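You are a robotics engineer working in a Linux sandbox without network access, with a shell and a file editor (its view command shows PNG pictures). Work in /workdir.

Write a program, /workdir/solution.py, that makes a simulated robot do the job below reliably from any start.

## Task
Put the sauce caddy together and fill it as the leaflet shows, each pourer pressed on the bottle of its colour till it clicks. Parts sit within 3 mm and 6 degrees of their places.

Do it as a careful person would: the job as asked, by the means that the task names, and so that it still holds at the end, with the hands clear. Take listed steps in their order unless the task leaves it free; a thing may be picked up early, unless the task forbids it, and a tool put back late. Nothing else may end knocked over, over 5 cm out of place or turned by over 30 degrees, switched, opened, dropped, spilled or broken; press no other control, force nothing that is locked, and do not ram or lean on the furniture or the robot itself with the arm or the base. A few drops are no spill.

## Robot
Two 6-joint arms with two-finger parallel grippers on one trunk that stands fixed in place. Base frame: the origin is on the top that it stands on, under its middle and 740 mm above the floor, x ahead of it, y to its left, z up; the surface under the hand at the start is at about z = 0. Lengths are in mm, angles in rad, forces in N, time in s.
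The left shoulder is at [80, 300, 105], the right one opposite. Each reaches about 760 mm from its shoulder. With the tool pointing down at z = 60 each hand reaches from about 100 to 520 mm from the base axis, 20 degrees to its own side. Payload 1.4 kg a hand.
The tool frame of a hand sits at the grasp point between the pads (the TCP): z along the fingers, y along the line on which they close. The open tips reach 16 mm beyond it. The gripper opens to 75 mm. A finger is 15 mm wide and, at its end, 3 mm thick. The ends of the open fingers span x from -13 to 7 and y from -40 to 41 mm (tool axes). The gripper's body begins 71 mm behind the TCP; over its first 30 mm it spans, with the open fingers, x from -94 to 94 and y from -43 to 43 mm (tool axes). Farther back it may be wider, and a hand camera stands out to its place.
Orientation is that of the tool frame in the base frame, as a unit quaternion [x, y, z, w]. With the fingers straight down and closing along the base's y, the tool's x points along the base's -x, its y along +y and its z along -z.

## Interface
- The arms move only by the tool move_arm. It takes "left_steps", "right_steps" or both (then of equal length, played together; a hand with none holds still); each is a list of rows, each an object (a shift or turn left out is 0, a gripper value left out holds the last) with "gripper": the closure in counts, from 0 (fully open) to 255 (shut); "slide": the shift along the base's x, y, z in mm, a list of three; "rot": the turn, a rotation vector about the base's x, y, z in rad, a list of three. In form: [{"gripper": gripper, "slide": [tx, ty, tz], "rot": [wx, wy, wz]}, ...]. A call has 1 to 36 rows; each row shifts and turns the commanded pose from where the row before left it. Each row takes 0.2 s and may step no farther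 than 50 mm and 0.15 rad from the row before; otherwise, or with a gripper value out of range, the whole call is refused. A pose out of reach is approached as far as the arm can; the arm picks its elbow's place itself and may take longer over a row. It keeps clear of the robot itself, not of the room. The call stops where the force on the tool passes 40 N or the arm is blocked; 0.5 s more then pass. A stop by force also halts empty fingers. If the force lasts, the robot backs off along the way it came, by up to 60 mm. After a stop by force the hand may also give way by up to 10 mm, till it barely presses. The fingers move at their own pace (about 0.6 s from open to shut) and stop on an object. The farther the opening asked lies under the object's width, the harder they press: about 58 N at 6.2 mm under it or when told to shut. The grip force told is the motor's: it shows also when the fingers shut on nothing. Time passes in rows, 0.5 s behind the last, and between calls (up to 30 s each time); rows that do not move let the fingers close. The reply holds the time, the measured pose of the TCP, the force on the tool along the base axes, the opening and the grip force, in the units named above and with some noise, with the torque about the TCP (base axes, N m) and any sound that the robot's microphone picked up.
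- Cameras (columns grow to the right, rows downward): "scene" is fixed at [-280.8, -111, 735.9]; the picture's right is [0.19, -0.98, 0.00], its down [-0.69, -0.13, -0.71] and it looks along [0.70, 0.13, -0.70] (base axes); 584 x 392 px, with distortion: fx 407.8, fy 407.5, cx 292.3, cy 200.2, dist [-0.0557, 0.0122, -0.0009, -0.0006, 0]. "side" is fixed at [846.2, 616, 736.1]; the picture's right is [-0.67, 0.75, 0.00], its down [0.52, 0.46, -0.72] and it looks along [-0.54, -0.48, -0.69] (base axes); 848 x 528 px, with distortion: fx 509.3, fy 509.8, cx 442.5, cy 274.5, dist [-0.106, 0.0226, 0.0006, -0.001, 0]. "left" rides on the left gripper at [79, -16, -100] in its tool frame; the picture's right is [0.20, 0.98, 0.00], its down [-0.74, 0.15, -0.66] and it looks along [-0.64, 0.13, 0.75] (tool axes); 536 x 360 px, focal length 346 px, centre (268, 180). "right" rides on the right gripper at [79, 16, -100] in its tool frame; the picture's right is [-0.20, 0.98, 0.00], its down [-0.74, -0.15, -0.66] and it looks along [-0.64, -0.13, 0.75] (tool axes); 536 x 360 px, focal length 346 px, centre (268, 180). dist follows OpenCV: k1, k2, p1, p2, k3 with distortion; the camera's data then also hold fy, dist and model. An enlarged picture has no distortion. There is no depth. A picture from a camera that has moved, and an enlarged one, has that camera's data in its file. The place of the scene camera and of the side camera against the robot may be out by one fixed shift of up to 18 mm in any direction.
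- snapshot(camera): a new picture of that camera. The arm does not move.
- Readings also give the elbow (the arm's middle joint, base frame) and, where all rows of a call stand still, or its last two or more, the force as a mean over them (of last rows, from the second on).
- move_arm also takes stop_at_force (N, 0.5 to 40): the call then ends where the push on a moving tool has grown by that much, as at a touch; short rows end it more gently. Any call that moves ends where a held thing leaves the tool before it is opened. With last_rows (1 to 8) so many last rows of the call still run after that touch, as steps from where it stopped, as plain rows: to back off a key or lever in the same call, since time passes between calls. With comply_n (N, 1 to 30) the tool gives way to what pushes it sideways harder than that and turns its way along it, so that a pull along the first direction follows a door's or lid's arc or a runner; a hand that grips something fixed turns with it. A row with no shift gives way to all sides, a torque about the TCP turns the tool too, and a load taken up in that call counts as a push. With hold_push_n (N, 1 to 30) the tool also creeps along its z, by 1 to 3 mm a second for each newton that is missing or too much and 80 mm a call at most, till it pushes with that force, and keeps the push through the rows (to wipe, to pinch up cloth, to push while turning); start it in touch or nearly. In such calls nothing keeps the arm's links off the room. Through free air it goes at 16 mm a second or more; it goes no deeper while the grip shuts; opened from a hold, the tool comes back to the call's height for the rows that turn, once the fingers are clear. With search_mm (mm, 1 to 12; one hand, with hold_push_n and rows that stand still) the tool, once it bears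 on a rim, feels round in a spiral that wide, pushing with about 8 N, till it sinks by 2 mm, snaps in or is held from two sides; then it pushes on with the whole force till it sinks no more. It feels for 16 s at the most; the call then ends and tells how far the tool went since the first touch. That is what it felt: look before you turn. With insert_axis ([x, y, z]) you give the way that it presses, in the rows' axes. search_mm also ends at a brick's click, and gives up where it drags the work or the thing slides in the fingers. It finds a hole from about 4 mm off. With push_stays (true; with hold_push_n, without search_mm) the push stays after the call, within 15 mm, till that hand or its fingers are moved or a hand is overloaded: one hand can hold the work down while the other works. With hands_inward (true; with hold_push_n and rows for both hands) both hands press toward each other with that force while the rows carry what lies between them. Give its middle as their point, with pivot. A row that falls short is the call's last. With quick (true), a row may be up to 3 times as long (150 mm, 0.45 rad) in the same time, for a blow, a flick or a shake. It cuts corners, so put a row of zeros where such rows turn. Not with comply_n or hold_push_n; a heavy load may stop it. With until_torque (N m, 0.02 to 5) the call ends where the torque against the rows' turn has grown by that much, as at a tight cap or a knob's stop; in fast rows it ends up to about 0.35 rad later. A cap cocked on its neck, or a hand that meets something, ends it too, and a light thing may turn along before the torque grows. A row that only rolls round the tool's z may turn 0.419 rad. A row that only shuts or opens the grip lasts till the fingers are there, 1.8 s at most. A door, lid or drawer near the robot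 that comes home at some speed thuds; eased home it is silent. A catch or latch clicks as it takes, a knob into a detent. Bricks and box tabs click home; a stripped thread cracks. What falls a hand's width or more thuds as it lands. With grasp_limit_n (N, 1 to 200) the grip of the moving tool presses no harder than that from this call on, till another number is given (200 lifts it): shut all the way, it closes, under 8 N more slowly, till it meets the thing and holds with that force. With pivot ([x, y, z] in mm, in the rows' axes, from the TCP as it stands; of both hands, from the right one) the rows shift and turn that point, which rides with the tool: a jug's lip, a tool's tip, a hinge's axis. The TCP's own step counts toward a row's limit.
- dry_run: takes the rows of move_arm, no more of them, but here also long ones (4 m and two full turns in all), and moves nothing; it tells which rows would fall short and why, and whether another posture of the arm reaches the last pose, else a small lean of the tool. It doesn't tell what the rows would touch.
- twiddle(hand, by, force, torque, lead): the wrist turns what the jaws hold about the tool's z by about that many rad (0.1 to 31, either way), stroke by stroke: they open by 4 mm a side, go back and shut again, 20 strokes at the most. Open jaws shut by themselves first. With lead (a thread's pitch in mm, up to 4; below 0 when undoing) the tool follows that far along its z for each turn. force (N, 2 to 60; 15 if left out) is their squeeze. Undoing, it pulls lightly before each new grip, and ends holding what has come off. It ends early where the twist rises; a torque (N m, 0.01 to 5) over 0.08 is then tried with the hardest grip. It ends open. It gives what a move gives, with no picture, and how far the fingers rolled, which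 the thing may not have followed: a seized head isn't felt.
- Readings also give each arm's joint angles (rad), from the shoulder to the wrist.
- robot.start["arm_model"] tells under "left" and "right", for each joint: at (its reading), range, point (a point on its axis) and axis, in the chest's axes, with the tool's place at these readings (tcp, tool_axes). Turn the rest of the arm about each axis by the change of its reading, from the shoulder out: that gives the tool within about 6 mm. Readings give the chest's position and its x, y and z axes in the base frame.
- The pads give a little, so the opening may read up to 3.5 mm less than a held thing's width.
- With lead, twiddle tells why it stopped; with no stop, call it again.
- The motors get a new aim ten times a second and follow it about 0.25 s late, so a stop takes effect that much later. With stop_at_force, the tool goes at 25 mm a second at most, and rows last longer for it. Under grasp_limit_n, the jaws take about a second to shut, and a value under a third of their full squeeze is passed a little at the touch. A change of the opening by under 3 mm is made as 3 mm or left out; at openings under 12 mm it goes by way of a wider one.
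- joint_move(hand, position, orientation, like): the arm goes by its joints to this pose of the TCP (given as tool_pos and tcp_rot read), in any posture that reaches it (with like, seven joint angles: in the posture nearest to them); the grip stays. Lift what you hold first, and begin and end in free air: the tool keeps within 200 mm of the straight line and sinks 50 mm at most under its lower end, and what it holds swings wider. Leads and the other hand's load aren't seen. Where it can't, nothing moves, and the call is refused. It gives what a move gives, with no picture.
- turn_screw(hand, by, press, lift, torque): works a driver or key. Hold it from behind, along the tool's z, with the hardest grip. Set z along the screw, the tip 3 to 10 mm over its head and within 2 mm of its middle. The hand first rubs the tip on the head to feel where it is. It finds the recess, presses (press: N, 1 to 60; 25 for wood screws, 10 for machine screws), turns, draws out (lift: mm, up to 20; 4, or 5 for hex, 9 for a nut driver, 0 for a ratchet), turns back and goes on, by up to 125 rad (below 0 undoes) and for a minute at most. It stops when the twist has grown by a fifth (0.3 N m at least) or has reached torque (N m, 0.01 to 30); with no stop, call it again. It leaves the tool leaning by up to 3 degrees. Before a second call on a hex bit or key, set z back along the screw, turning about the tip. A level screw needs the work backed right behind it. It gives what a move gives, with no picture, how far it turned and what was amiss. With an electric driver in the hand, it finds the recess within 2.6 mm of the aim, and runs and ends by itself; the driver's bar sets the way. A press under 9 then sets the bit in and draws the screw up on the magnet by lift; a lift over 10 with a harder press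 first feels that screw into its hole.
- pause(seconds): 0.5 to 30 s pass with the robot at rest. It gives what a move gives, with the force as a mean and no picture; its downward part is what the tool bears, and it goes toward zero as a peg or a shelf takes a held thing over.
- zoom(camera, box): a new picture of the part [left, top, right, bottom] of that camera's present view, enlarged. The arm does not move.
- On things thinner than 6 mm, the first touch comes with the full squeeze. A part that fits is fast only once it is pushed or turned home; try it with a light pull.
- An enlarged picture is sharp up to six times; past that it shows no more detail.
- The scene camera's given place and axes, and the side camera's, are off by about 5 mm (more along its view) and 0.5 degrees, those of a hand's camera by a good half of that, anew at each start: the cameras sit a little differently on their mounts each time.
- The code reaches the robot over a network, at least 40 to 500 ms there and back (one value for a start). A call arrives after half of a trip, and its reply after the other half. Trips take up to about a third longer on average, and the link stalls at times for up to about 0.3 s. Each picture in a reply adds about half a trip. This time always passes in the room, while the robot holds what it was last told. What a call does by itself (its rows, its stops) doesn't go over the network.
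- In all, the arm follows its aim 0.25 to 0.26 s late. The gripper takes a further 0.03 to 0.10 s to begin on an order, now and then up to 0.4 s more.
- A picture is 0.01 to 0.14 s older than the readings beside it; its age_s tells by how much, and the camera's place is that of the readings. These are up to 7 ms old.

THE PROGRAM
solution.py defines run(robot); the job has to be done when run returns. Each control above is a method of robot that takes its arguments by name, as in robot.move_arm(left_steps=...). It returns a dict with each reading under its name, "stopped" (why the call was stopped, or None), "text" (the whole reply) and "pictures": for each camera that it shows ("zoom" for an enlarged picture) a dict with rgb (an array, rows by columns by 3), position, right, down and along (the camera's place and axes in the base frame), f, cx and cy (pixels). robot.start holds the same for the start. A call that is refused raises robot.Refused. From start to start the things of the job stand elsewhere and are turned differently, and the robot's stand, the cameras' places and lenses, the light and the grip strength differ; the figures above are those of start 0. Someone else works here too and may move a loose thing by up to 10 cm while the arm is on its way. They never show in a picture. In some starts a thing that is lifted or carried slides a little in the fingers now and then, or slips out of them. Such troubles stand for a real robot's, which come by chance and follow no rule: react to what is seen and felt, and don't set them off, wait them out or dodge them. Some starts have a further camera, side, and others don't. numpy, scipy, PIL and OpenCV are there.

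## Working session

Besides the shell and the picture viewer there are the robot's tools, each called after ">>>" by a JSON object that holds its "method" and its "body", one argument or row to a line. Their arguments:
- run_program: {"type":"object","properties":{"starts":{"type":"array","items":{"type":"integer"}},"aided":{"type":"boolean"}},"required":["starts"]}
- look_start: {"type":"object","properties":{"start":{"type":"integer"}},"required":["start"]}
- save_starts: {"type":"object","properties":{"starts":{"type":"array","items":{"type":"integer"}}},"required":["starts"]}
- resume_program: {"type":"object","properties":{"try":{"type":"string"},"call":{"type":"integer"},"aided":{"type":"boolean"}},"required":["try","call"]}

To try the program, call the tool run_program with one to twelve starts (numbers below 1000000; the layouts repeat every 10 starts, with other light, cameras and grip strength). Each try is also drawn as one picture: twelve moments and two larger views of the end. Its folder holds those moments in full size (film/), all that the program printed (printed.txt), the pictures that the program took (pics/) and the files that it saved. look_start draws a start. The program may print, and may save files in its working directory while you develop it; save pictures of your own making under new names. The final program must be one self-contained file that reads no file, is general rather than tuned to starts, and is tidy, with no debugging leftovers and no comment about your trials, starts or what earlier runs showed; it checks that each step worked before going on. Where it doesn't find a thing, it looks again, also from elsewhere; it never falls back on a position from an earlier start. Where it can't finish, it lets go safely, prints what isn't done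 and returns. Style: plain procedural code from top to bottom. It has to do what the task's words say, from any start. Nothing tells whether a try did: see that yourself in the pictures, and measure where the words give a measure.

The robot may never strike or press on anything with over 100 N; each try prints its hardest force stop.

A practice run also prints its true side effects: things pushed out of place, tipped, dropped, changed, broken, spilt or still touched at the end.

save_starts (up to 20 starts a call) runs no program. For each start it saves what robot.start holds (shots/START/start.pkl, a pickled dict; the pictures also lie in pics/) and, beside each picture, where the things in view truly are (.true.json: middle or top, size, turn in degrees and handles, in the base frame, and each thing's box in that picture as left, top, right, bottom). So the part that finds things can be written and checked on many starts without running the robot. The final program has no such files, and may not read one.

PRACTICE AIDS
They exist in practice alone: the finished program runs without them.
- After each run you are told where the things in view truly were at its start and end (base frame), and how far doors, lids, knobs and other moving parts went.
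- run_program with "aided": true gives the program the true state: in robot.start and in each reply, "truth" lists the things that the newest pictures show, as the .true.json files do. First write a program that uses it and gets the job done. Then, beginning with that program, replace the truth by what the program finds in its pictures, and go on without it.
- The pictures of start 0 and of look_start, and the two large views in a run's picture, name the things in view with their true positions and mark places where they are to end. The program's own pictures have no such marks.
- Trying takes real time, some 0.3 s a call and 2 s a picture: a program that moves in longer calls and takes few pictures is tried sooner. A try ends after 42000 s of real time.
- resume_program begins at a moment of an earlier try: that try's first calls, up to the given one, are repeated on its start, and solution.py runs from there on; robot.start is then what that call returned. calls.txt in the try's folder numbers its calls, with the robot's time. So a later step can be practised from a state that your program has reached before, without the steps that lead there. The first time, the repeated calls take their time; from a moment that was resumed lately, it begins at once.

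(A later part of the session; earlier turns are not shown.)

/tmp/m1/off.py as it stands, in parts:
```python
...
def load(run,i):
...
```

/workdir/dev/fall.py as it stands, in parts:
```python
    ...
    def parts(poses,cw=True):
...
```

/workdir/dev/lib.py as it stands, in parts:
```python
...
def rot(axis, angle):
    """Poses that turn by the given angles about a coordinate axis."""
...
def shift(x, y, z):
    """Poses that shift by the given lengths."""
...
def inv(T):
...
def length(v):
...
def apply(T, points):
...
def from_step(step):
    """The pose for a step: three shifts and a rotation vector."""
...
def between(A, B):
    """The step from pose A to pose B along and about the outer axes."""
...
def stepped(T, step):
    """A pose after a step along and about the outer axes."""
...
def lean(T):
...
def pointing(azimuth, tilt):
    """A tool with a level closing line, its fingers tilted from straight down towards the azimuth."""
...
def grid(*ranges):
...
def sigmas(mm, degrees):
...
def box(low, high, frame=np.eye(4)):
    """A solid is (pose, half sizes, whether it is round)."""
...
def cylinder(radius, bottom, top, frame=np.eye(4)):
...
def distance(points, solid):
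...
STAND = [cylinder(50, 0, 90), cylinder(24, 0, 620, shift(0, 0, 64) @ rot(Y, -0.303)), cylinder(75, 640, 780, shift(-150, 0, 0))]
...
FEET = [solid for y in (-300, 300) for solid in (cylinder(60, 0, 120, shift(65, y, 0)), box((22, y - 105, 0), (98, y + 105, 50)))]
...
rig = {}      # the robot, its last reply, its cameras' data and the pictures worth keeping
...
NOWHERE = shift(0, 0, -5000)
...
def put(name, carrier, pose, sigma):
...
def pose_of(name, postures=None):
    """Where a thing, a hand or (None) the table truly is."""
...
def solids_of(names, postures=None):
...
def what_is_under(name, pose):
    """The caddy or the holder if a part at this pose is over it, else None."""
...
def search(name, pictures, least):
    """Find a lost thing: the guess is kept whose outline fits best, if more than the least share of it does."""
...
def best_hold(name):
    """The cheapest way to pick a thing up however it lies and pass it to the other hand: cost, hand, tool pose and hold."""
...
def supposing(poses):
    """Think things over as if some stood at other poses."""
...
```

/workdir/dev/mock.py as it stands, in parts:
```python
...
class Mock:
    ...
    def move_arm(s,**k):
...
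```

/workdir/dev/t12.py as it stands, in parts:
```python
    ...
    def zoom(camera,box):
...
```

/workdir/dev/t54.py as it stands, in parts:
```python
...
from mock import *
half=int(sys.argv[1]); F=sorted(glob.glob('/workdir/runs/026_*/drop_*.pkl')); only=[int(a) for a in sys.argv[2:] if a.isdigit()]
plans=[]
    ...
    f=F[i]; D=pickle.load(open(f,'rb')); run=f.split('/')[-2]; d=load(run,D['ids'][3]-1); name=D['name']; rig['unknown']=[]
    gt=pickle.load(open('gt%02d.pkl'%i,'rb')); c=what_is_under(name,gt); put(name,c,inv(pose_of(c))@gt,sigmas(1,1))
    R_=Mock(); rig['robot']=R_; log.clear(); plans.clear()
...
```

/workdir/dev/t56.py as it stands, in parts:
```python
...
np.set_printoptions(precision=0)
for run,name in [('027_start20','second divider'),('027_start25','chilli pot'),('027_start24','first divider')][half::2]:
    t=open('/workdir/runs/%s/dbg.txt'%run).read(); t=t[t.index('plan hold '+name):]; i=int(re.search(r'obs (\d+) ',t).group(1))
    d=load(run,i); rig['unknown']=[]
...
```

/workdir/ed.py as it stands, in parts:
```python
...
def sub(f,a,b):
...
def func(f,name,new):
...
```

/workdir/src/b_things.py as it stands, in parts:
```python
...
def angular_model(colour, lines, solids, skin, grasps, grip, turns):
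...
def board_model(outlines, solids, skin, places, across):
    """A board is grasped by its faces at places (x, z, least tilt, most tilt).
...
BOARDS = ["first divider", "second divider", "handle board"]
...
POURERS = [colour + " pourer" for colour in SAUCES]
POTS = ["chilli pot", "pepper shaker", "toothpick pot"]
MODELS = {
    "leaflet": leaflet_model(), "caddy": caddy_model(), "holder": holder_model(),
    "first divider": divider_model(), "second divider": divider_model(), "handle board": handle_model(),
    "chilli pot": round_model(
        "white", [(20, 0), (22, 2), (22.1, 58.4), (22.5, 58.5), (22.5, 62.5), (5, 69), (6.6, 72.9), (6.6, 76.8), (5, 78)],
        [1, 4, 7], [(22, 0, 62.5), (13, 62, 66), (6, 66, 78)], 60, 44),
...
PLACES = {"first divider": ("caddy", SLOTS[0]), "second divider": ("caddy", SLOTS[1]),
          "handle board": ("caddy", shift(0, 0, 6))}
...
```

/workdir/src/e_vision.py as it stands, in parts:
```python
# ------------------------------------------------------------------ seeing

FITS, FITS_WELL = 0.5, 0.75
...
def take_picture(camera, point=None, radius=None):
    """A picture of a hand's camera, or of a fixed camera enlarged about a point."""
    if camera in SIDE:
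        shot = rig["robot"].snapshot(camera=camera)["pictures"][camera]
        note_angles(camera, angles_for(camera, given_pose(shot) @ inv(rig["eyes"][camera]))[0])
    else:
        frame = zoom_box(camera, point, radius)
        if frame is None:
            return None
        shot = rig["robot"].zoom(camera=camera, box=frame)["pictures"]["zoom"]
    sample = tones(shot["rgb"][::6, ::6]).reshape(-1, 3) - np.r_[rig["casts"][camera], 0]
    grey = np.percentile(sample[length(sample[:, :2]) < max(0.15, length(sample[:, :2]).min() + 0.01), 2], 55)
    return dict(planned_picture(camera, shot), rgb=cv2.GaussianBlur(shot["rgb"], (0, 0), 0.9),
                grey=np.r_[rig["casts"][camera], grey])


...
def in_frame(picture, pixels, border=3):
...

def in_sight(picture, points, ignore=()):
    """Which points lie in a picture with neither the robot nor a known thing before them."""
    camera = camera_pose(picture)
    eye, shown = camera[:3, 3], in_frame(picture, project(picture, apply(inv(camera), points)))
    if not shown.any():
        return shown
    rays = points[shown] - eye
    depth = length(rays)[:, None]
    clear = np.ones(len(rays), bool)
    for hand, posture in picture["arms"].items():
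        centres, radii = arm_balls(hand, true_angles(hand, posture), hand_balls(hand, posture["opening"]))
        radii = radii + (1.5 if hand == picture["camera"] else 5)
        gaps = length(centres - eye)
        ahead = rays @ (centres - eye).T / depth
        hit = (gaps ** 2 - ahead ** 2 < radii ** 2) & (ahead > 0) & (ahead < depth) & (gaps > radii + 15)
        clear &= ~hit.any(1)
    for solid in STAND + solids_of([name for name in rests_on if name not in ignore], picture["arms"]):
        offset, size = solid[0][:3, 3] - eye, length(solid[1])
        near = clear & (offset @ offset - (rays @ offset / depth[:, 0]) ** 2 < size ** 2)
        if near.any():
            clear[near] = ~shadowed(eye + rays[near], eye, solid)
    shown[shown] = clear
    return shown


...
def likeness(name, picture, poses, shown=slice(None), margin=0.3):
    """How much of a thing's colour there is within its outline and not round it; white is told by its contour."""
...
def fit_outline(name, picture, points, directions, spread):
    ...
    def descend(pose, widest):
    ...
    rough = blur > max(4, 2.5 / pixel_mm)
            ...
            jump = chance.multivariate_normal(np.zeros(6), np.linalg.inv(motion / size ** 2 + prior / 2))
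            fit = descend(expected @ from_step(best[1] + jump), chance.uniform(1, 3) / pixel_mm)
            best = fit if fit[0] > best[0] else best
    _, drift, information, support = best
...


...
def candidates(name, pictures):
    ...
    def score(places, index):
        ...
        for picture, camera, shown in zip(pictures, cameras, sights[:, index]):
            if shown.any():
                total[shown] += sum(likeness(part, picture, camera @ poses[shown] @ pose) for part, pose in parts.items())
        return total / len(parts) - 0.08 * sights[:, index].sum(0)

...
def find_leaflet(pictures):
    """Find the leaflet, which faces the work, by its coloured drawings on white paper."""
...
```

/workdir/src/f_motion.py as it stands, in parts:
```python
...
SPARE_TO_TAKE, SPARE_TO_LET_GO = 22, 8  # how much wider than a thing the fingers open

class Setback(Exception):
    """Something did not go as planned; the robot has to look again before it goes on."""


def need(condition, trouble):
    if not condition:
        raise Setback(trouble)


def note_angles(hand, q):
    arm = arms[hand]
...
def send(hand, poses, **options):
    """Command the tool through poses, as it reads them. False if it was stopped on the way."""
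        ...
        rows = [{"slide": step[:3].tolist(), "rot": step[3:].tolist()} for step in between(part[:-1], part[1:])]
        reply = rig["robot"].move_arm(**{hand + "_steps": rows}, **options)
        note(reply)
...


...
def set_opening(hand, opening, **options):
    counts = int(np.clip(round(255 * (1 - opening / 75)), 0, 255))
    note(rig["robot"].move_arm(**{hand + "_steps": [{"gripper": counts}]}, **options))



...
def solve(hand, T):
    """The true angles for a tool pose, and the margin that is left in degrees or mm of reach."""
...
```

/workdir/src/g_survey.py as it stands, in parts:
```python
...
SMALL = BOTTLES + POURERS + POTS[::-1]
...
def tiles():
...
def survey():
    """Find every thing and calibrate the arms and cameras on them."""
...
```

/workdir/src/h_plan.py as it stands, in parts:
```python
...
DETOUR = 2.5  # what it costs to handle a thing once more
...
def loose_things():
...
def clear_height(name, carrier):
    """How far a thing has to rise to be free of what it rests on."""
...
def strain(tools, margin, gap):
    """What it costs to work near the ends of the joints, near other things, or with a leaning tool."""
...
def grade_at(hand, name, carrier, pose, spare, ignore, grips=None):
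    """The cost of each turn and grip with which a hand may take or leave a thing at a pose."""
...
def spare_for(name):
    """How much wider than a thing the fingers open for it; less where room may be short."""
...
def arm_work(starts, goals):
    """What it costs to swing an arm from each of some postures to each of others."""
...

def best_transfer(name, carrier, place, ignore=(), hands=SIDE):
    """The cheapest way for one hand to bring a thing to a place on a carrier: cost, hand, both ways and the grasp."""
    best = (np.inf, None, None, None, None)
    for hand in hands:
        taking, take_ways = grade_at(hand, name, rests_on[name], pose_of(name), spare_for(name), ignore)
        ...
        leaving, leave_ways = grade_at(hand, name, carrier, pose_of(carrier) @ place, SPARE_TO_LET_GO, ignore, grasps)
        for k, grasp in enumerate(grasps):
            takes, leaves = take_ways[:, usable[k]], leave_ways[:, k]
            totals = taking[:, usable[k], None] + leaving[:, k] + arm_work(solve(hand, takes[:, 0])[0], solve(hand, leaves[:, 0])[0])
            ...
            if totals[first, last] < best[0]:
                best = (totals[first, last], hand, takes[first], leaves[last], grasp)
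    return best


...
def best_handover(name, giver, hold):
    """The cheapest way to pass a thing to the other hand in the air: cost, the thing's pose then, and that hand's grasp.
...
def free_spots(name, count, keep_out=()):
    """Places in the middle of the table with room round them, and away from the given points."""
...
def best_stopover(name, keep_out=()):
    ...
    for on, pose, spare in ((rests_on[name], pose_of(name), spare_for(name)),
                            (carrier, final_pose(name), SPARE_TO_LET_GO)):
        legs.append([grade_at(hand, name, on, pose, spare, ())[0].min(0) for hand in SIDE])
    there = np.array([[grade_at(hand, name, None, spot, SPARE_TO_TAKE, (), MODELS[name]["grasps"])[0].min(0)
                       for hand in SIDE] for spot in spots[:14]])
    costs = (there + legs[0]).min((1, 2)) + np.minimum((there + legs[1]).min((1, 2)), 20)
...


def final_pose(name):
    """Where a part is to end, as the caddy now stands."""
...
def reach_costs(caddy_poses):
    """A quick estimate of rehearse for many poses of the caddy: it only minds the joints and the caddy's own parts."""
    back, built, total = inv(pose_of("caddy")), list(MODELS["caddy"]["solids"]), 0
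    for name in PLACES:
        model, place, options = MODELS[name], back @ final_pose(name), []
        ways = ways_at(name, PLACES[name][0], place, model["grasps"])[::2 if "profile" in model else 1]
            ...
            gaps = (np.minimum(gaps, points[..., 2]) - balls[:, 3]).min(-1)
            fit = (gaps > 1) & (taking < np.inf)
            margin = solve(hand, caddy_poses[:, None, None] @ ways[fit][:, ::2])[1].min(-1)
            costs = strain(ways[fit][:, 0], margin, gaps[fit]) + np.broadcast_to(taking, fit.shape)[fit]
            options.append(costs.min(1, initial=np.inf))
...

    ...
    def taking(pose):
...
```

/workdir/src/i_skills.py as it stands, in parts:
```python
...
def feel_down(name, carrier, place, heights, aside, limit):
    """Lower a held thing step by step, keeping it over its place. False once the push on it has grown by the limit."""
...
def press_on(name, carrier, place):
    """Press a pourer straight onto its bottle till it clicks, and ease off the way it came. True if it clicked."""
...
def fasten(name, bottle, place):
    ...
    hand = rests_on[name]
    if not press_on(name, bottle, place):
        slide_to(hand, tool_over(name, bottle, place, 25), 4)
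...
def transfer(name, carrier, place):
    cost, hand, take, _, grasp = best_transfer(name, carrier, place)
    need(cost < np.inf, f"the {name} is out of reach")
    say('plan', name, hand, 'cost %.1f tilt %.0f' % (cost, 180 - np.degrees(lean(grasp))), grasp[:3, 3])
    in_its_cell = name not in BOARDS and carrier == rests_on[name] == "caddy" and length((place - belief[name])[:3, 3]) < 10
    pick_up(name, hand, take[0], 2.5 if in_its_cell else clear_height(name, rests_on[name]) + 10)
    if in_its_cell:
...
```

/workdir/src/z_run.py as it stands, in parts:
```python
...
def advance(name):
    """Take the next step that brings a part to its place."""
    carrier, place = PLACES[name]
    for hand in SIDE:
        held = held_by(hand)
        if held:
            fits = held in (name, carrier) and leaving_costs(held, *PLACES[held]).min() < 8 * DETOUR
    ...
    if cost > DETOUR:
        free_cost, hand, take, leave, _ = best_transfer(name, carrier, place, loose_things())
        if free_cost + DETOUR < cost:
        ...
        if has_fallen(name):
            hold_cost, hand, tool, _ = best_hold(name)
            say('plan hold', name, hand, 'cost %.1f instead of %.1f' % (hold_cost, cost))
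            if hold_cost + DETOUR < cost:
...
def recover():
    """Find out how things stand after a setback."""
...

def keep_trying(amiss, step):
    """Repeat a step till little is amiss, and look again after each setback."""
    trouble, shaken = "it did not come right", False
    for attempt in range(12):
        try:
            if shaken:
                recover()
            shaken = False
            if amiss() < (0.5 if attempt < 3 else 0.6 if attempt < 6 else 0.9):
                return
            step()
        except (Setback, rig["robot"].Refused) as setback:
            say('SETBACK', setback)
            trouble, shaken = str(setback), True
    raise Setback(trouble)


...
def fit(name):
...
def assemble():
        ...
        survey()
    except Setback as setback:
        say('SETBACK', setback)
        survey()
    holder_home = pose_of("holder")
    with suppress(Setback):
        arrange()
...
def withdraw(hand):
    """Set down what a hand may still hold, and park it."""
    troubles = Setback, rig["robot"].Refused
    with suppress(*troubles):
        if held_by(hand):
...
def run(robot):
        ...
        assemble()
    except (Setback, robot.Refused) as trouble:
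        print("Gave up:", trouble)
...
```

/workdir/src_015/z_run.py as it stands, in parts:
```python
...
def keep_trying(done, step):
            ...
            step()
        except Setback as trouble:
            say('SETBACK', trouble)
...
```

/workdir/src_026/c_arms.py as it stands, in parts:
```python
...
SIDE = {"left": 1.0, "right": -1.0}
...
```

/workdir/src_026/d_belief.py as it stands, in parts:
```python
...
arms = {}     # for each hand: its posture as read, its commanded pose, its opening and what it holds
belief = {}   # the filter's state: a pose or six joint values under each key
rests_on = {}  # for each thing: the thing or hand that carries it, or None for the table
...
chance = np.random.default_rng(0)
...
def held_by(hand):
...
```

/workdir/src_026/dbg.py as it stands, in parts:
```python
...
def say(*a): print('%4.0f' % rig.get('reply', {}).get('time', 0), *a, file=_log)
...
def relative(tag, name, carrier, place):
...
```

```bash
cd /workdir/dev && cat > t57.py <<'EOF'
from mock import *
np.set_printoptions(precision=0)
F=sorted(glob.glob('/workdir/runs/026_*/drop_*.pkl'))
def info(tag,name):
    pts=apply(pose_of(name),MODELS[name]['skin']); B=inv(pose_of('caddy'))@pose_of(name)
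    gaps={o:min(distance(pts,s).min() for s in solids_of([o])) for o in rests_on if o!=name}; gaps['STAND']=min(distance(pts,s).min() for s in STAND+FEET)
    print(tag,name,'at',pose_of(name)[:3,3],'in caddy',B[:3,3],'axis',(10*B[:3,2]),[(o,round(g)) for o,g in sorted(gaps.items(),key=lambda x:x[1])[:3]],end=' ')
    with supposing({'caddy':NOWHERE}): print('no caddy %.1f'%best_hold(name)[0])
for i in (13,17,22,30):
    f=F[i]; D=pickle.load(open(f,'rb')); run=f.split('/')[-2]; d=load(run,D['ids'][3]-1); name=D['name']; rig['unknown']=[]
    gt=pickle.load(open('gt%02d.pkl'%i,'rb')); c=what_is_under(name,gt); put(name,c,inv(pose_of(c))@gt,sigmas(1,1)); info(i,name)
run,name='027_start25','chilli pot'
t=open('/workdir/runs/%s/dbg.txt'%run).read(); t=t[t.index('plan hold '+name):]; i=int(re.search(r'obs (\d+) ',t).group(1)); load(run,i); rig['unknown']=[]; info(run,name)
EOF
python3 t57.py
```

```text
13 pepper shaker at [578. 137.  22.] in caddy [-118. -218.   21.] axis [-6.  8. -0.] [('leaflet', 5), ('caddy', 99), ('first divider', 144)] no caddy inf
17 blue pourer at [ 334. -236.   15.] in caddy [ 78. 101.  15.] axis [  1. -10.  -0.] [('caddy', 7), ('yellow bottle', 23), ('leaflet', 33)] no caddy inf
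22 yellow pourer at [ 105. -181.   15.] in caddy [295.   9.  15.] axis [ 1. 10.  0.] [('STAND', -3), ('toothpick pot', 56), ('leaflet', 91)] no caddy inf
30 chilli pot at [262.  32.  22.] in caddy [-0. 97. 22.] axis [-10.  -2.   0.] [('caddy', 1), ('toothpick pot', 5), ('first divider', 12)] no caddy 6.3
027_start25 chilli pot at [329. -56.  19.] in caddy [-95.  86.  19.] axis [10.  2. -1.] [('caddy', 1), ('toothpick pot', 4), ('first divider', 21)] no caddy inf
```

```bash
cd /workdir && cp -r src src_027 && cat > build.sh <<'EOF'
#!/bin/bash
# build.sh [dbg] [extra file]
cd /workdir/src
if [ "$1" = dbg ]; then cat [a-z]_*.py $2 dbg.py > ../solution.py; else cat [a-z]_*.py | grep -vE '^\s*(say|relative)\(' | python3 -c "
import sys,re
print(re.sub(r'\n{4,}','\n\n\n',sys.stdin.read()).rstrip())" > ../solution.py; fi
cat [a-z]_*.py > ../dev/lib.py
python3 -m py_compile ../solution.py
EOF
./build.sh && awk 'length>120 {print FILENAME":"FNR": "length}' src/[a-z]_*.py | wc -l; awk 'length>120 && !/^ *(say|relative)\(/ {print FILENAME":"FNR": "$0}' src/[a-z]_*.py | cut -c5-; cat > dev/lint.py <<'EOF'
import ast,sys,builtins,re
src=open('/workdir/solution.py').read(); t=ast.parse(src)
top=set()
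for n in t.body:
    if isinstance(n,(ast.FunctionDef,ast.ClassDef)): top.add(n.name)
    else:
        for m in ast.walk(n):
            if isinstance(m,ast.Name) and isinstance(m.ctx,ast.Store): top.add(m.id)
            if isinstance(m,ast.alias): top.add(m.asname or m.name)
loads={m.id for m in ast.walk(t) if isinstance(m,ast.Name) and isinstance(m.ctx,ast.Load)}
print('unused top',top-loads)
for f in t.body:
    if isinstance(f,ast.FunctionDef):
        st={m.id for m in ast.walk(f) if isinstance(m,ast.Name) and isinstance(m.ctx,ast.Store)}|{a.arg for a in ast.walk(f) if isinstance(a,ast.arg)}|{m.name for m in ast.walk(f) if isinstance(m,(ast.FunctionDef,ast.ExceptHandler)) and m is not f and m.name}
        ld={m.id for m in ast.walk(f) if isinstance(m,ast.Name) and isinstance(m.ctx,ast.Load)}
        if st-ld-{'_'}: print(f.name,'unused',st-ld-{'_'})
        if ld-st-top-set(dir(builtins)): print(f.name,'UNDEFINED',ld-st-top-set(dir(builtins)))
        if st&{n.name for n in t.body if isinstance(n,ast.FunctionDef)}: print(f.name,'shadows',st&{n.name for n in t.body if isinstance(n,ast.FunctionDef)})
print(len(src.split('\n')),'lines; long:',[i+1 for i,l in enumerate(src.split('\n')) if len(l)>120])
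EOF
python3 dev/lint.py | cut -c1-200
```

```text
35
b_things.py:91:     return angular_model("pine", lines, solids, grid(np.linspace(-60, 60, 7), np.linspace(-75, 75, 9), [5]), grasps, 18, 1)
b_things.py:98:     return board_model(outlines, solids, skin, [(-42, 35, 0, 55), (-22, 33, -20, 55), (20, 33, -20, 20)], (-42, -20, 20, 42))
b_things.py:120:     paper = np.vstack([grid((-204, -101, 0, 101, 204), [0], (20, 100, 150, 228)), grid(range(-180, 181, 60), [0], (8, 143)),
b_things.py:124:     return dict(angular_model("white", list(zip(corners, np.roll(corners, 1, 0))), solids, marks[1], [], 0, 1), marks=marks)
b_things.py:136:         "white", [(20, 0), (22, 2), (22.1, 58.4), (22.5, 58.5), (22.5, 62.5), (5, 69), (6.6, 72.9), (6.6, 76.8), (5, 78)],
c_arms.py:14: STAND = [cylinder(50, 0, 90), cylinder(24, 0, 620, shift(0, 0, 64) @ rot(Y, -0.303)), cylinder(75, 640, 780, shift(-150, 0, 0))]
c_arms.py:16:     STAND += [box((22, 300 * side - 102, 0), (98, 300 * side + 102, 20)), cylinder(50, 0, 140, shift(65, 300 * side, 0))]
c_arms.py:18: FEET = [solid for y in (-300, 300) for solid in (cylinder(60, 0, 120, shift(65, y, 0)), box((22, y - 105, 0), (98, y + 105, 50)))]
c_arms.py:70:     places = np.array([upper @ (0, 0, 132, 1), fore @ (-54, 0, 121, 1), wrist @ (0, 0, 64, 1), tool @ (-44, 0, -100, 1)])[:, :3]
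e_vision.py:130:     return ((maps[row, column, (way + 3) % 6] / 255 - maps[row, column, way % 6] / 255) * in_frame(picture, pixels)).mean(1)
e_vision.py:167:         strip = strip + cv2.remap(image, spots.astype("f4"), None, cv2.INTER_LINEAR, borderMode=cv2.BORDER_REPLICATE) / np.float32(3)
e_vision.py:196:         pull = np.c_[normals, -(normals * inside[:, :2]).sum(1) / inside[:, 2]] * picture["f"] / inside[:, 2:] @ T[:3, :3]
e_vision.py:333:     """The upright poses, on the table or the caddy's floor, at which the pictures show most of a thing's colour and shape."""
e_vision.py:363:                 total[shown] += sum(likeness(part, picture, camera @ poses[shown] @ pose) for part, pose in parts.items())
e_vision.py:382:     """A grid of points, and how much the pictures speak for a thing being at each, rather than a known one of its colour."""
f_motion.py:152:     """Random postures round the way between two, mostly above it. A load is upright in them, or leans to gain height."""
f_motion.py:161:     turns += outwards / length(outwards)[:, None] * np.clip((places[:, 2:] - 90) / 400, 0, 0.5) * chance.uniform(0, 1.3, (count, 1))
f_motion.py:178:         moves = np.vstack([(0, 0, 1, 0, 0, 0), np.r_[-tool[:3, 2], 0, 0, 0], chance.normal(size=(60, 6)) + (0, 0, 0.5, 0, 0, 0)])
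f_motion.py:289:     cameras = pointing(azimuth, chance.uniform(-0.2, 0.6, count)) @ rot(X, chance.normal(0, 0.15, count)) @ rig["eyes"][hand]
f_motion.py:302:         scores.append(in_sight(picture, points).mean() * (0.3 + novelty) / (1 + 0.08 * length(option - arms[hand]["q"])))
g_survey.py:133:     need(find_leaflet(pictures) or find_leaflet(tiles() + [take_picture(hand) for hand in SIDE]), "the leaflet was not found")
h_plan.py:58:     return np.stack([tools, backed_off(name, carrier, tools), shift(0, 0, clear_height(name, carrier) + 10) @ tools], -3)
h_plan.py:95:             totals = taking[:, usable[k], None] + leaving[:, k] + arm_work(solve(hand, takes[:, 0])[0], solve(hand, leaves[:, 0])[0])
h_plan.py:103:     """How near the two hands come to each other while one takes a thing, by each of the grasps, from the other's hold."""
h_plan.py:113:     """The cheapest way to pass a thing to the other hand in the air: cost, the thing's pose then, and that hand's grasp.
h_plan.py:115:     If that hand can't bring it to its place, it takes it so as to stand it on the table, or a board so as to pass it back.
h_plan.py:143:     """The cheapest way to pick a thing up however it lies and pass it to the other hand: cost, hand, tool pose and hold."""
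h_plan.py:148:             costs, ways = grade_at(hand, name, rests_on[name], pose_of(name), spare_for(name), (), holds[widths == width])
h_plan.py:154:             best = min(best, (cost + best_handover(name, hand, hold)[0], hand, tool, hold), key=lambda option: option[0])
h_plan.py:255:                 leaving = [grade_at(hand, name, carrier, final_pose(name), SPARE_TO_LET_GO, loose_things())[0] for hand in SIDE]
h_plan.py:269:             taking = grade_at(hand, name, rests_on[name], pose_of(name), SPARE_TO_TAKE, loose_things() + ["caddy"])[0].min(0)
i_skills.py:172:         if feel_down(name, carrier, place, clear + np.arange(4, -6.5, -1.3) if snug else [], aside, 3.5 + 0.2 * attempt):
i_skills.py:226:     """Click a held pourer onto its bottle; then lift the bottle a little by it and set it back in the middle of its cell."""
i_skills.py:262:     in_its_cell = name not in BOARDS and carrier == rests_on[name] == "caddy" and length((place - belief[name])[:3, 3]) < 10
unused top {'run'}
fit_outline shadows {'fit'}
clear_height unused {'name'}
best_stopover unused {'place'}
reach_costs shadows {'fit'}
press_on unused {'place', 'carrier'}
transfer unused {'grasp'}
assemble unused {'setback'}
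2415 lines; long: [229, 236, 258, 262, 274, 359, 361, 363, 415, 732, 769, 798, 934, 964, 983, 1311, 1320, 1337, 1446, 1459, 1597, 1666, 1703, 1711, 1721, 1723, 1751, 1756, 1762, 1863, 1877, 2108, 2157
```

```bash
cd /workdir && cat > e_tmp.py <<'EOF'
from ed import *
B,C,D,E,F,G,H,I,Z='b_things.py c_arms.py d_belief.py e_vision.py f_motion.py g_survey.py h_plan.py i_skills.py z_run.py'.split()
sub(B,'''    return angular_model("pine", lines, solids, grid(np.linspace(-60, 60, 7), np.linspace(-75, 75, 9), [5]), grasps, 18, 1)''',
'''    skin = grid(np.linspace(-60, 60, 7), np.linspace(-75, 75, 9), [5])
    return angular_model("pine", lines, solids, skin, grasps, 18, 1)''')
sub(B,'''    return board_model(outlines, solids, skin, [(-42, 35, 0, 55), (-22, 33, -20, 55), (20, 33, -20, 20)], (-42, -20, 20, 42))''',
'''    places = [(-42, 35, 0, 55), (-22, 33, -20, 55), (20, 33, -20, 20)]
    return board_model(outlines, solids, skin, places, (-42, -20, 20, 42))''')
sub(B,'''(20, 100, 150, 228)), grid(range(-180, 181, 60), [0], (8, 143)),
                       grid((40, 110, 180), [0], [290])])''','''(20, 100, 150, 228)),
                       grid(range(-180, 181, 60), [0], (8, 143)), grid((40, 110, 180), [0], [290])])''')
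sub(B,'''    return dict(angular_model("white", list(zip(corners, np.roll(corners, 1, 0))), solids, marks[1], [], 0, 1), marks=marks)''',
'''    lines = list(zip(corners, np.roll(corners, 1, 0)))
    return dict(angular_model("white", lines, solids, marks[1], [], 0, 1), marks=marks)''')
sub(B,'''(22.5, 62.5), (5, 69), (6.6, 72.9), (6.6, 76.8), (5, 78)],''','''(22.5, 62.5),
                  (5, 69), (6.6, 72.9), (6.6, 76.8), (5, 78)],''')
sub(C,'''STAND = [cylinder(50, 0, 90), cylinder(24, 0, 620, shift(0, 0, 64) @ rot(Y, -0.303)), cylinder(75, 640, 780, shift(-150, 0, 0))]
for side in SIDE.values():
    STAND += [box((22, 300 * side - 102, 0), (98, 300 * side + 102, 20)), cylinder(50, 0, 140, shift(65, 300 * side, 0))]
# The robot keeps its arms a little farther than that from their own feet.
FEET = [solid for y in (-300, 300) for solid in (cylinder(60, 0, 120, shift(65, y, 0)), box((22, y - 105, 0), (98, y + 105, 50)))]
''','''# The stand is the camera's post and the arms' feet. The robot keeps its arms from the feet as if these were larger.
STAND = [cylinder(50, 0, 90), cylinder(24, 0, 620, shift(0, 0, 64) @ rot(Y, -0.303)),
         cylinder(75, 640, 780, shift(-150, 0, 0))]
FEET = []
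for mounting in shift(65, (300, -300), 0):
    STAND += [box((-43, -102, 0), (33, 102, 20), mounting), cylinder(50, 0, 140, mounting)]
    FEET += [box((-43, -105, 0), (33, 105, 50), mounting), cylinder(60, 0, 120, mounting)]
''')
sub(C,'''    places = np.array([upper @ (0, 0, 132, 1), fore @ (-54, 0, 121, 1), wrist @ (0, 0, 64, 1), tool @ (-44, 0, -100, 1)])[:, :3]
''','''    places = np.array([upper @ (0, 0, 132, 1), fore @ (-54, 0, 121, 1),
                       wrist @ (0, 0, 64, 1), tool @ (-44, 0, -100, 1)])[:, :3]
''')
sub(E,'''    return ((maps[row, column, (way + 3) % 6] / 255 - maps[row, column, way % 6] / 255) * in_frame(picture, pixels)).mean(1)''',
'''    lengthwise, crosswise = maps[row, column, (way + 3) % 6] / 255, maps[row, column, way % 6] / 255
    return ((lengthwise - crosswise) * in_frame(picture, pixels)).mean(1)''')
sub(E,'''        strip = strip + cv2.remap(image, spots.astype("f4"), None, cv2.INTER_LINEAR, borderMode=cv2.BORDER_REPLICATE) / np.float32(3)''',
'''        colours = cv2.remap(image, spots.astype("f4"), None, cv2.INTER_LINEAR, borderMode=cv2.BORDER_REPLICATE)
        strip = strip + colours / np.float32(3)''')
sub(E,'''        pull = np.c_[normals, -(normals * inside[:, :2]).sum(1) / inside[:, 2]] * picture["f"] / inside[:, 2:] @ T[:3, :3]''',
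'''        pull = np.c_[normals, -(normals * inside[:, :2]).sum(1) / inside[:, 2]] * picture["f"] / inside[:, 2:]
        pull = pull @ T[:3, :3]''')
sub(E,'''            fit = descend(expected @ from_step(best[1] + jump), chance.uniform(1, 3) / pixel_mm)
            best = fit if fit[0] > best[0] else best''','''            rival = descend(expected @ from_step(best[1] + jump), chance.uniform(1, 3) / pixel_mm)
            best = rival if rival[0] > best[0] else best''')
sub(E,'''"""The upright poses, on the table or the caddy's floor, at which the pictures show most of a thing's colour and shape."""''',
'''"""The upright poses, on the table or the caddy's floor, at which the pictures best show a thing."""''')
sub(E,'''            if shown.any():
                total[shown] += sum(likeness(part, picture, camera @ poses[shown] @ pose) for part, pose in parts.items())''',
'''            if shown.any():
                for part, pose in parts.items():
                    total[shown] += likeness(part, picture, camera @ poses[shown] @ pose)''')
sub(E,'''"""A grid of points, and how much the pictures speak for a thing being at each, rather than a known one of its colour."""''',
'''"""A grid of points, and how much of a thing's colour the pictures show at each that no known thing explains."""''')
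sub(F,'''"""Random postures round the way between two, mostly above it. A load is upright in them, or leans to gain height."""''',
'''"""Random postures round the way between two, mostly above it. A load is upright in them or leans to gain height."""''')
sub(F,'''    turns += outwards / length(outwards)[:, None] * np.clip((places[:, 2:] - 90) / 400, 0, 0.5) * chance.uniform(0, 1.3, (count, 1))''',
'''    tilts = np.clip((places[:, 2:] - 90) / 400, 0, 0.5) * chance.uniform(0, 1.3, (count, 1))
    turns += tilts * outwards / length(outwards)[:, None]''')
sub(F,'''        moves = np.vstack([(0, 0, 1, 0, 0, 0), np.r_[-tool[:3, 2], 0, 0, 0], chance.normal(size=(60, 6)) + (0, 0, 0.5, 0, 0, 0)])''',
'''        up, back = np.eye(6)[Z], np.r_[-tool[:3, 2], 0, 0, 0]
        moves = np.vstack([up, back, chance.normal(size=(60, 6)) + up / 2])''')
sub(F,'''    cameras = pointing(azimuth, chance.uniform(-0.2, 0.6, count)) @ rot(X, chance.normal(0, 0.15, count)) @ rig["eyes"][hand]''',
'''    tools = pointing(azimuth, chance.uniform(-0.2, 0.6, count)) @ rot(X, chance.normal(0, 0.15, count))
    cameras = tools @ rig["eyes"][hand]''')
sub(F,'''        scores.append(in_sight(picture, points).mean() * (0.3 + novelty) / (1 + 0.08 * length(option - arms[hand]["q"])))''',
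'''        effort = 1 + 0.08 * length(option - arms[hand]["q"])
        scores.append(in_sight(picture, points).mean() * (0.3 + novelty) / effort)''')
sub(G,'''    need(find_leaflet(pictures) or find_leaflet(tiles() + [take_picture(hand) for hand in SIDE]), "the leaflet was not found")''',
'''    if not find_leaflet(pictures):
        need(find_leaflet(tiles() + [take_picture(hand) for hand in SIDE]), "the leaflet was not found")''')
func(H,'clear_height','''def clear_height(carrier):
    """How far a thing has to rise to be free of what it rests on."""
    return {None: 0, "holder": 12, "caddy": 40}.get(carrier, 11)
''')
for f in (H,I,Z):
    s=open(f).read(); s=s.replace('clear_height(name, ','clear_height('); open(f,'w').write(s)
sub(H,'''            totals = taking[:, usable[k], None] + leaving[:, k] + arm_work(solve(hand, takes[:, 0])[0], solve(hand, leaves[:, 0])[0])''',
'''            work = arm_work(solve(hand, takes[:, 0])[0], solve(hand, leaves[:, 0])[0])
            totals = taking[:, usable[k], None] + leaving[:, k] + work''')
sub(H,'''"""How near the two hands come to each other while one takes a thing, by each of the grasps, from the other's hold."""''',
'''"""How near the hands come to each other while one takes a thing, by each of the grasps, from the other's hold."""''')
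sub(H,'''"""The cheapest way to pass a thing to the other hand in the air: cost, the thing's pose then, and that hand's grasp.

    If that hand can't bring it to its place, it takes it so as to stand it on the table, or a board so as to pass it back.''',
'''"""The cheapest way to pass a thing to the other hand in the air: cost, the thing's pose, and that hand's grasp.

    If that hand can't bring it to its place, the grasp is one to stand it on the table, or to pass a board back.''')
sub(H,'''"""The cheapest way to pick a thing up however it lies and pass it to the other hand: cost, hand, tool pose and hold."""''',
'''"""The cheapest way to pick a thing up however it lies and pass it to the other hand: cost, hand and tool pose."""''')
sub(H,'''            costs, ways = grade_at(hand, name, rests_on[name], pose_of(name), spare_for(name), (), holds[widths == width])
            options += [(costs[turn, k], hand, ways[turn, k, 0], holds[widths == width][k])
                        for k, turn in enumerate(costs.argmin(0))]
    best = (np.inf, None, None, None)
    for cost, hand, tool, hold in sorted(options, key=lambda option: option[0])[:25]:
        if cost + 1 < best[0]:
            best = min(best, (cost + best_handover(name, hand, hold)[0], hand, tool, hold), key=lambda option: option[0])
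''','''            alike = holds[widths == width]
            costs, ways = grade_at(hand, name, rests_on[name], pose_of(name), spare_for(name), (), alike)
            options += [(costs[turn, k], hand, ways[turn, k, 0], alike[k]) for k, turn in enumerate(costs.argmin(0))]
    best = (np.inf, None, None)
    for cost, hand, tool, hold in sorted(options, key=lambda option: option[0])[:25]:
        if cost + 1 < best[0]:
            best = min(best, (cost + best_handover(name, hand, hold)[0], hand, tool), key=lambda option: option[0])
''')
sub(Z,'hold_cost, hand, tool, _ = best_hold(name)','hold_cost, hand, tool = best_hold(name)')
sub(H,'''    carrier, place = PLACES[name]
    spots = free_spots(name, 40, keep_out)''','''    spots = free_spots(name, 14, keep_out)''')
sub(H,'''                            (carrier, final_pose(name), SPARE_TO_LET_GO)):''','''                            (PLACES[name][0], final_pose(name), SPARE_TO_LET_GO)):''')
sub(H,'''    there = np.array([[grade_at(hand, name, None, spot, SPARE_TO_TAKE, (), MODELS[name]["grasps"])[0].min(0)
                       for hand in SIDE] for spot in spots[:14]])''','''    there = np.array([[grade_at(hand, name, None, spot, SPARE_TO_TAKE, ())[0].min(0) for hand in SIDE]
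                      for spot in spots])''')
sub(H,'''                leaving = [grade_at(hand, name, carrier, final_pose(name), SPARE_TO_LET_GO, loose_things())[0] for hand in SIDE]
                cost = min(cost, np.min(leaving) + DETOUR + 1)''','''                for hand in SIDE:
                    leaving = grade_at(hand, name, carrier, final_pose(name), SPARE_TO_LET_GO, loose_things())[0]
                    cost = min(cost, leaving.min() + DETOUR + 1)''')
sub(H,'''    back, built, total = inv(pose_of("caddy")), list(MODELS["caddy"]["solids"]), 0
''','''    back, built, total = inv(pose_of("caddy")), list(MODELS["caddy"]["solids"]), 0
    movable = loose_things() + ["caddy"]
''')
sub(H,'SPARE_TO_TAKE, loose_things() + ["caddy"])[0].min(0)','SPARE_TO_TAKE, movable)[0].min(0)')
sub(H,'''            fit = (gaps > 1) & (taking < np.inf)
            margin = solve(hand, caddy_poses[:, None, None] @ ways[fit][:, ::2])[1].min(-1)
            costs = strain(ways[fit][:, 0], margin, gaps[fit]) + np.broadcast_to(taking, fit.shape)[fit]''',
'''            usable = (gaps > 1) & (taking < np.inf)
            margin = solve(hand, caddy_poses[:, None, None] @ ways[usable][:, ::2])[1].min(-1)
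            costs = strain(ways[usable][:, 0], margin, gaps[usable]) + np.broadcast_to(taking, usable.shape)[usable]''')
sub(H,'"""The cheapest way for one hand to bring a thing to a place on a carrier: cost, hand, both ways and the grasp."""\n    best = (np.inf, None, None, None, None)\n    for hand in hands:',
'"""The cheapest way for one hand to bring a thing to a place on a carrier: cost, hand, and its ways at both ends."""\n    best = (np.inf, None, None, None)\n    for hand in SIDE:')
sub(H,'ignore=(), hands=SIDE)','ignore=())')
sub(H,'''        for k, grasp in enumerate(grasps):
            takes''','''        for k in range(len(usable)):
            takes''')
sub(H,'takes[first], leaves[last], grasp)','takes[first], leaves[last])')
sub(Z,'free_cost, hand, take, leave, _ =','free_cost, hand, take, leave =')
sub(I,'''    cost, hand, take, _, grasp = best_transfer(name, carrier, place)''','''    """Bring a thing to a place on a carrier. One that only stands off the middle of its cell is barely lifted."""
    cost, hand, take, _ = best_transfer(name, carrier, place)''')
sub(I,'''180 - np.degrees(lean(grasp))), grasp[:3, 3])
    in_its_cell = name not in BOARDS and carrier == rests_on[name] == "caddy" and length((place - belief[name])[:3, 3]) < 10
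''','''180 - np.degrees(lean(take[0]))))
    in_its_cell = name in SMALL and carrier == rests_on[name] == "caddy" and length((place - belief[name])[:3, 3]) < 10
''')
sub(I,'''        if feel_down(name, carrier, place, clear + np.arange(4, -6.5, -1.3) if snug else [], aside, 3.5 + 0.2 * attempt):''',
'''        if not snug or feel_down(name, carrier, place, clear + np.arange(4, -6.5, -1.3), aside, 3.5 + 0.2 * attempt):''')
sub(I,'''"""Click a held pourer onto its bottle; then lift the bottle a little by it and set it back in the middle of its cell."""''',
'''"""Click a held pourer onto its bottle; then lift the bottle a little by it and set it in the middle of its cell."""''')
func(I,'press_on','''def press_on(hand):
    """Press a held pourer straight down till it clicks, and ease off the way it came. True if it clicked."""
    arm = arms[hand]
    start, aims = arm["read"], [arm["aim"]]
    while "snap" not in rig["sounds"] and arm["force"][2] < 35 and len(aims) < 30:
        stray = between(arm["read"], start) * (0.5, 0.5, 0, 0.6, 0.6, 0.6)
        aims.append(stepped(arm["aim"], stray - (0, 0, 2 if arm["force"][2] < 28 else 1, 0, 0, 0)))
        moved = send(hand, 3 * aims[-1:])
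        relative('press %d' % len(aims), held_by(hand), *PLACES[held_by(hand)])
        if not moved:
            return "snap" in rig["sounds"]
    send(hand, aims[-2::-1] + 2 * aims[:1])
    return "snap" in rig["sounds"]
''')
sub(I,'if not press_on(name, bottle, place):','if not press_on(hand):')
# refusals become setbacks at one place
sub(F,'''class Setback(Exception):
    """Something did not go as planned; the robot has to look again before it goes on."""


def need(condition, trouble):
    if not condition:
        raise Setback(trouble)


''','')
sub(E,'''# ------------------------------------------------------------------ seeing
''','''# ------------------------------------------------------------------ calling the robot

class Setback(Exception):
    """Something did not go as planned; the robot has to look again before it goes on."""


def need(condition, trouble):
    if not condition:
        raise Setback(trouble)


def call(control, **arguments):
    try:
        return getattr(rig["robot"], control)(**arguments)
    except rig["robot"].Refused as refusal:
        raise Setback(f"{control} was refused: {refusal}") from refusal


# ------------------------------------------------------------------ seeing
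''')
sub(E,'rig["robot"].snapshot(camera=camera)','call("snapshot", camera=camera)')
sub(E,'rig["robot"].zoom(camera=camera, box=frame)','call("zoom", camera=camera, box=frame)')
sub(F,'rig["robot"].move_arm(**{hand + "_steps": rows}','call("move_arm", **{hand + "_steps": rows}')
sub(F,'rig["robot"].move_arm(**{hand + "_steps": [{','call("move_arm", **{hand + "_steps": [{')
func(Z,'keep_trying','''def keep_trying(amiss, step):
    """Repeat a step till little is amiss, and look again after each setback."""
    trouble, shaken = "it did not come right", False
    for attempt in range(16):
        try:
            if shaken:
                recover()
            shaken = False
            if amiss() < (0.5 if attempt < 3 else 0.6 if attempt < 6 else 0.9):
                return
            step()
        except Setback as setback:
            say('SETBACK', setback)
            trouble, shaken = str(setback), True
    need(not shaken and amiss() < 0.9, trouble)
''')
sub(Z,'''    except Setback as setback:
        say('SETBACK', setback)
        survey()''','''    except Setback:
        say('SETBACK', 'in the survey')
        survey()''')
sub(Z,'''    troubles = Setback, rig["robot"].Refused
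''','')
s=open(Z).read().replace('suppress(*troubles)','suppress(Setback)').replace('except (Setback, robot.Refused) as trouble','except Setback as trouble'); open(Z,'w').write(s)
EOF
python3 e_tmp.py && ./build.sh && python3 dev/lint.py
```

```text
unused top {'run'}
2441 lines; long: []
```

View /workdir/runs/027_start23/film.png

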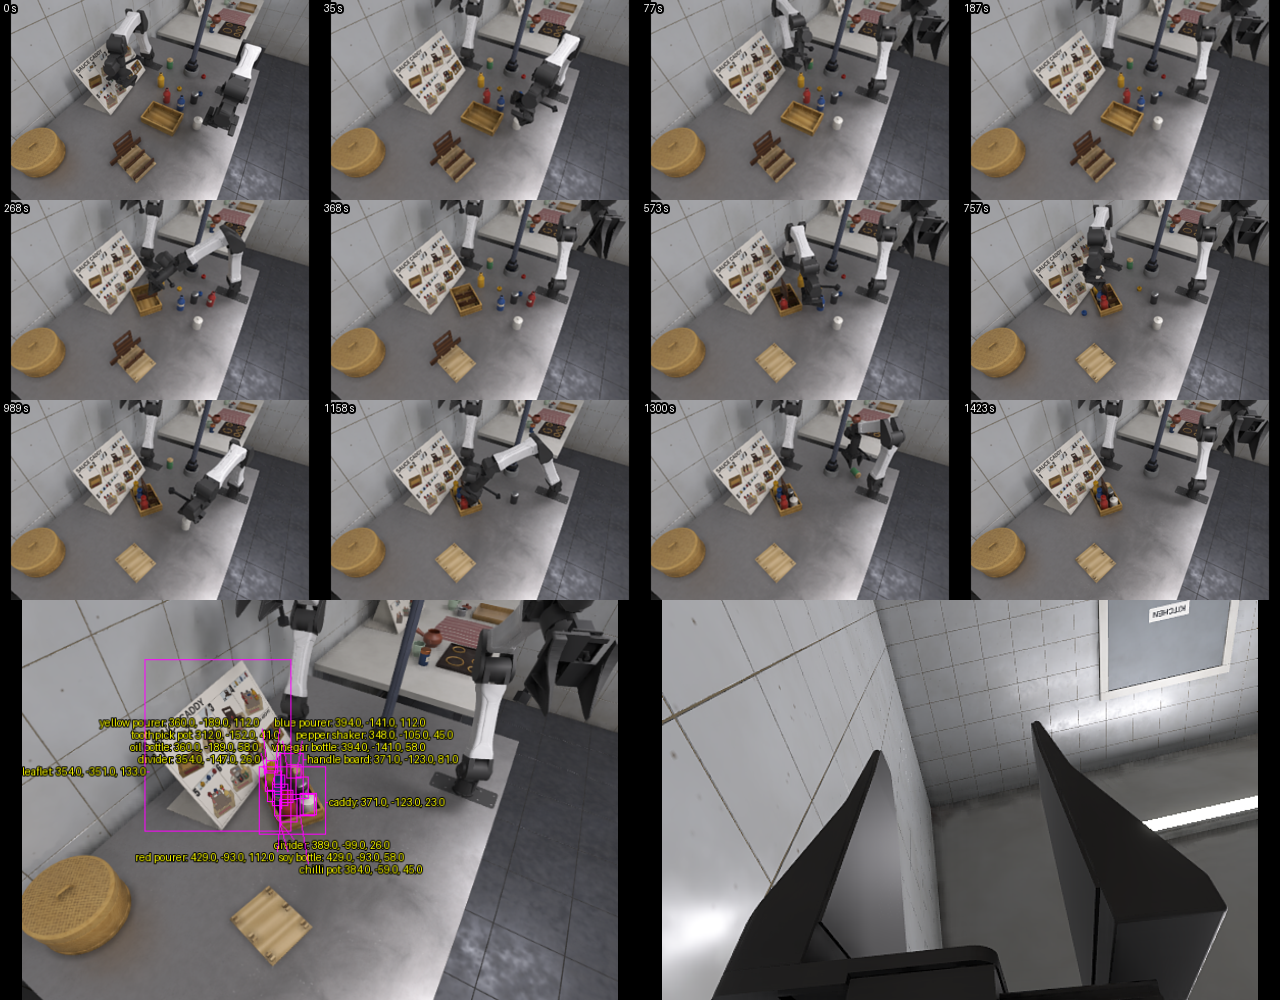

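```bash
cd /workdir && ./build.sh dbg && cp -r src src_028
```

```text
(no output)
```

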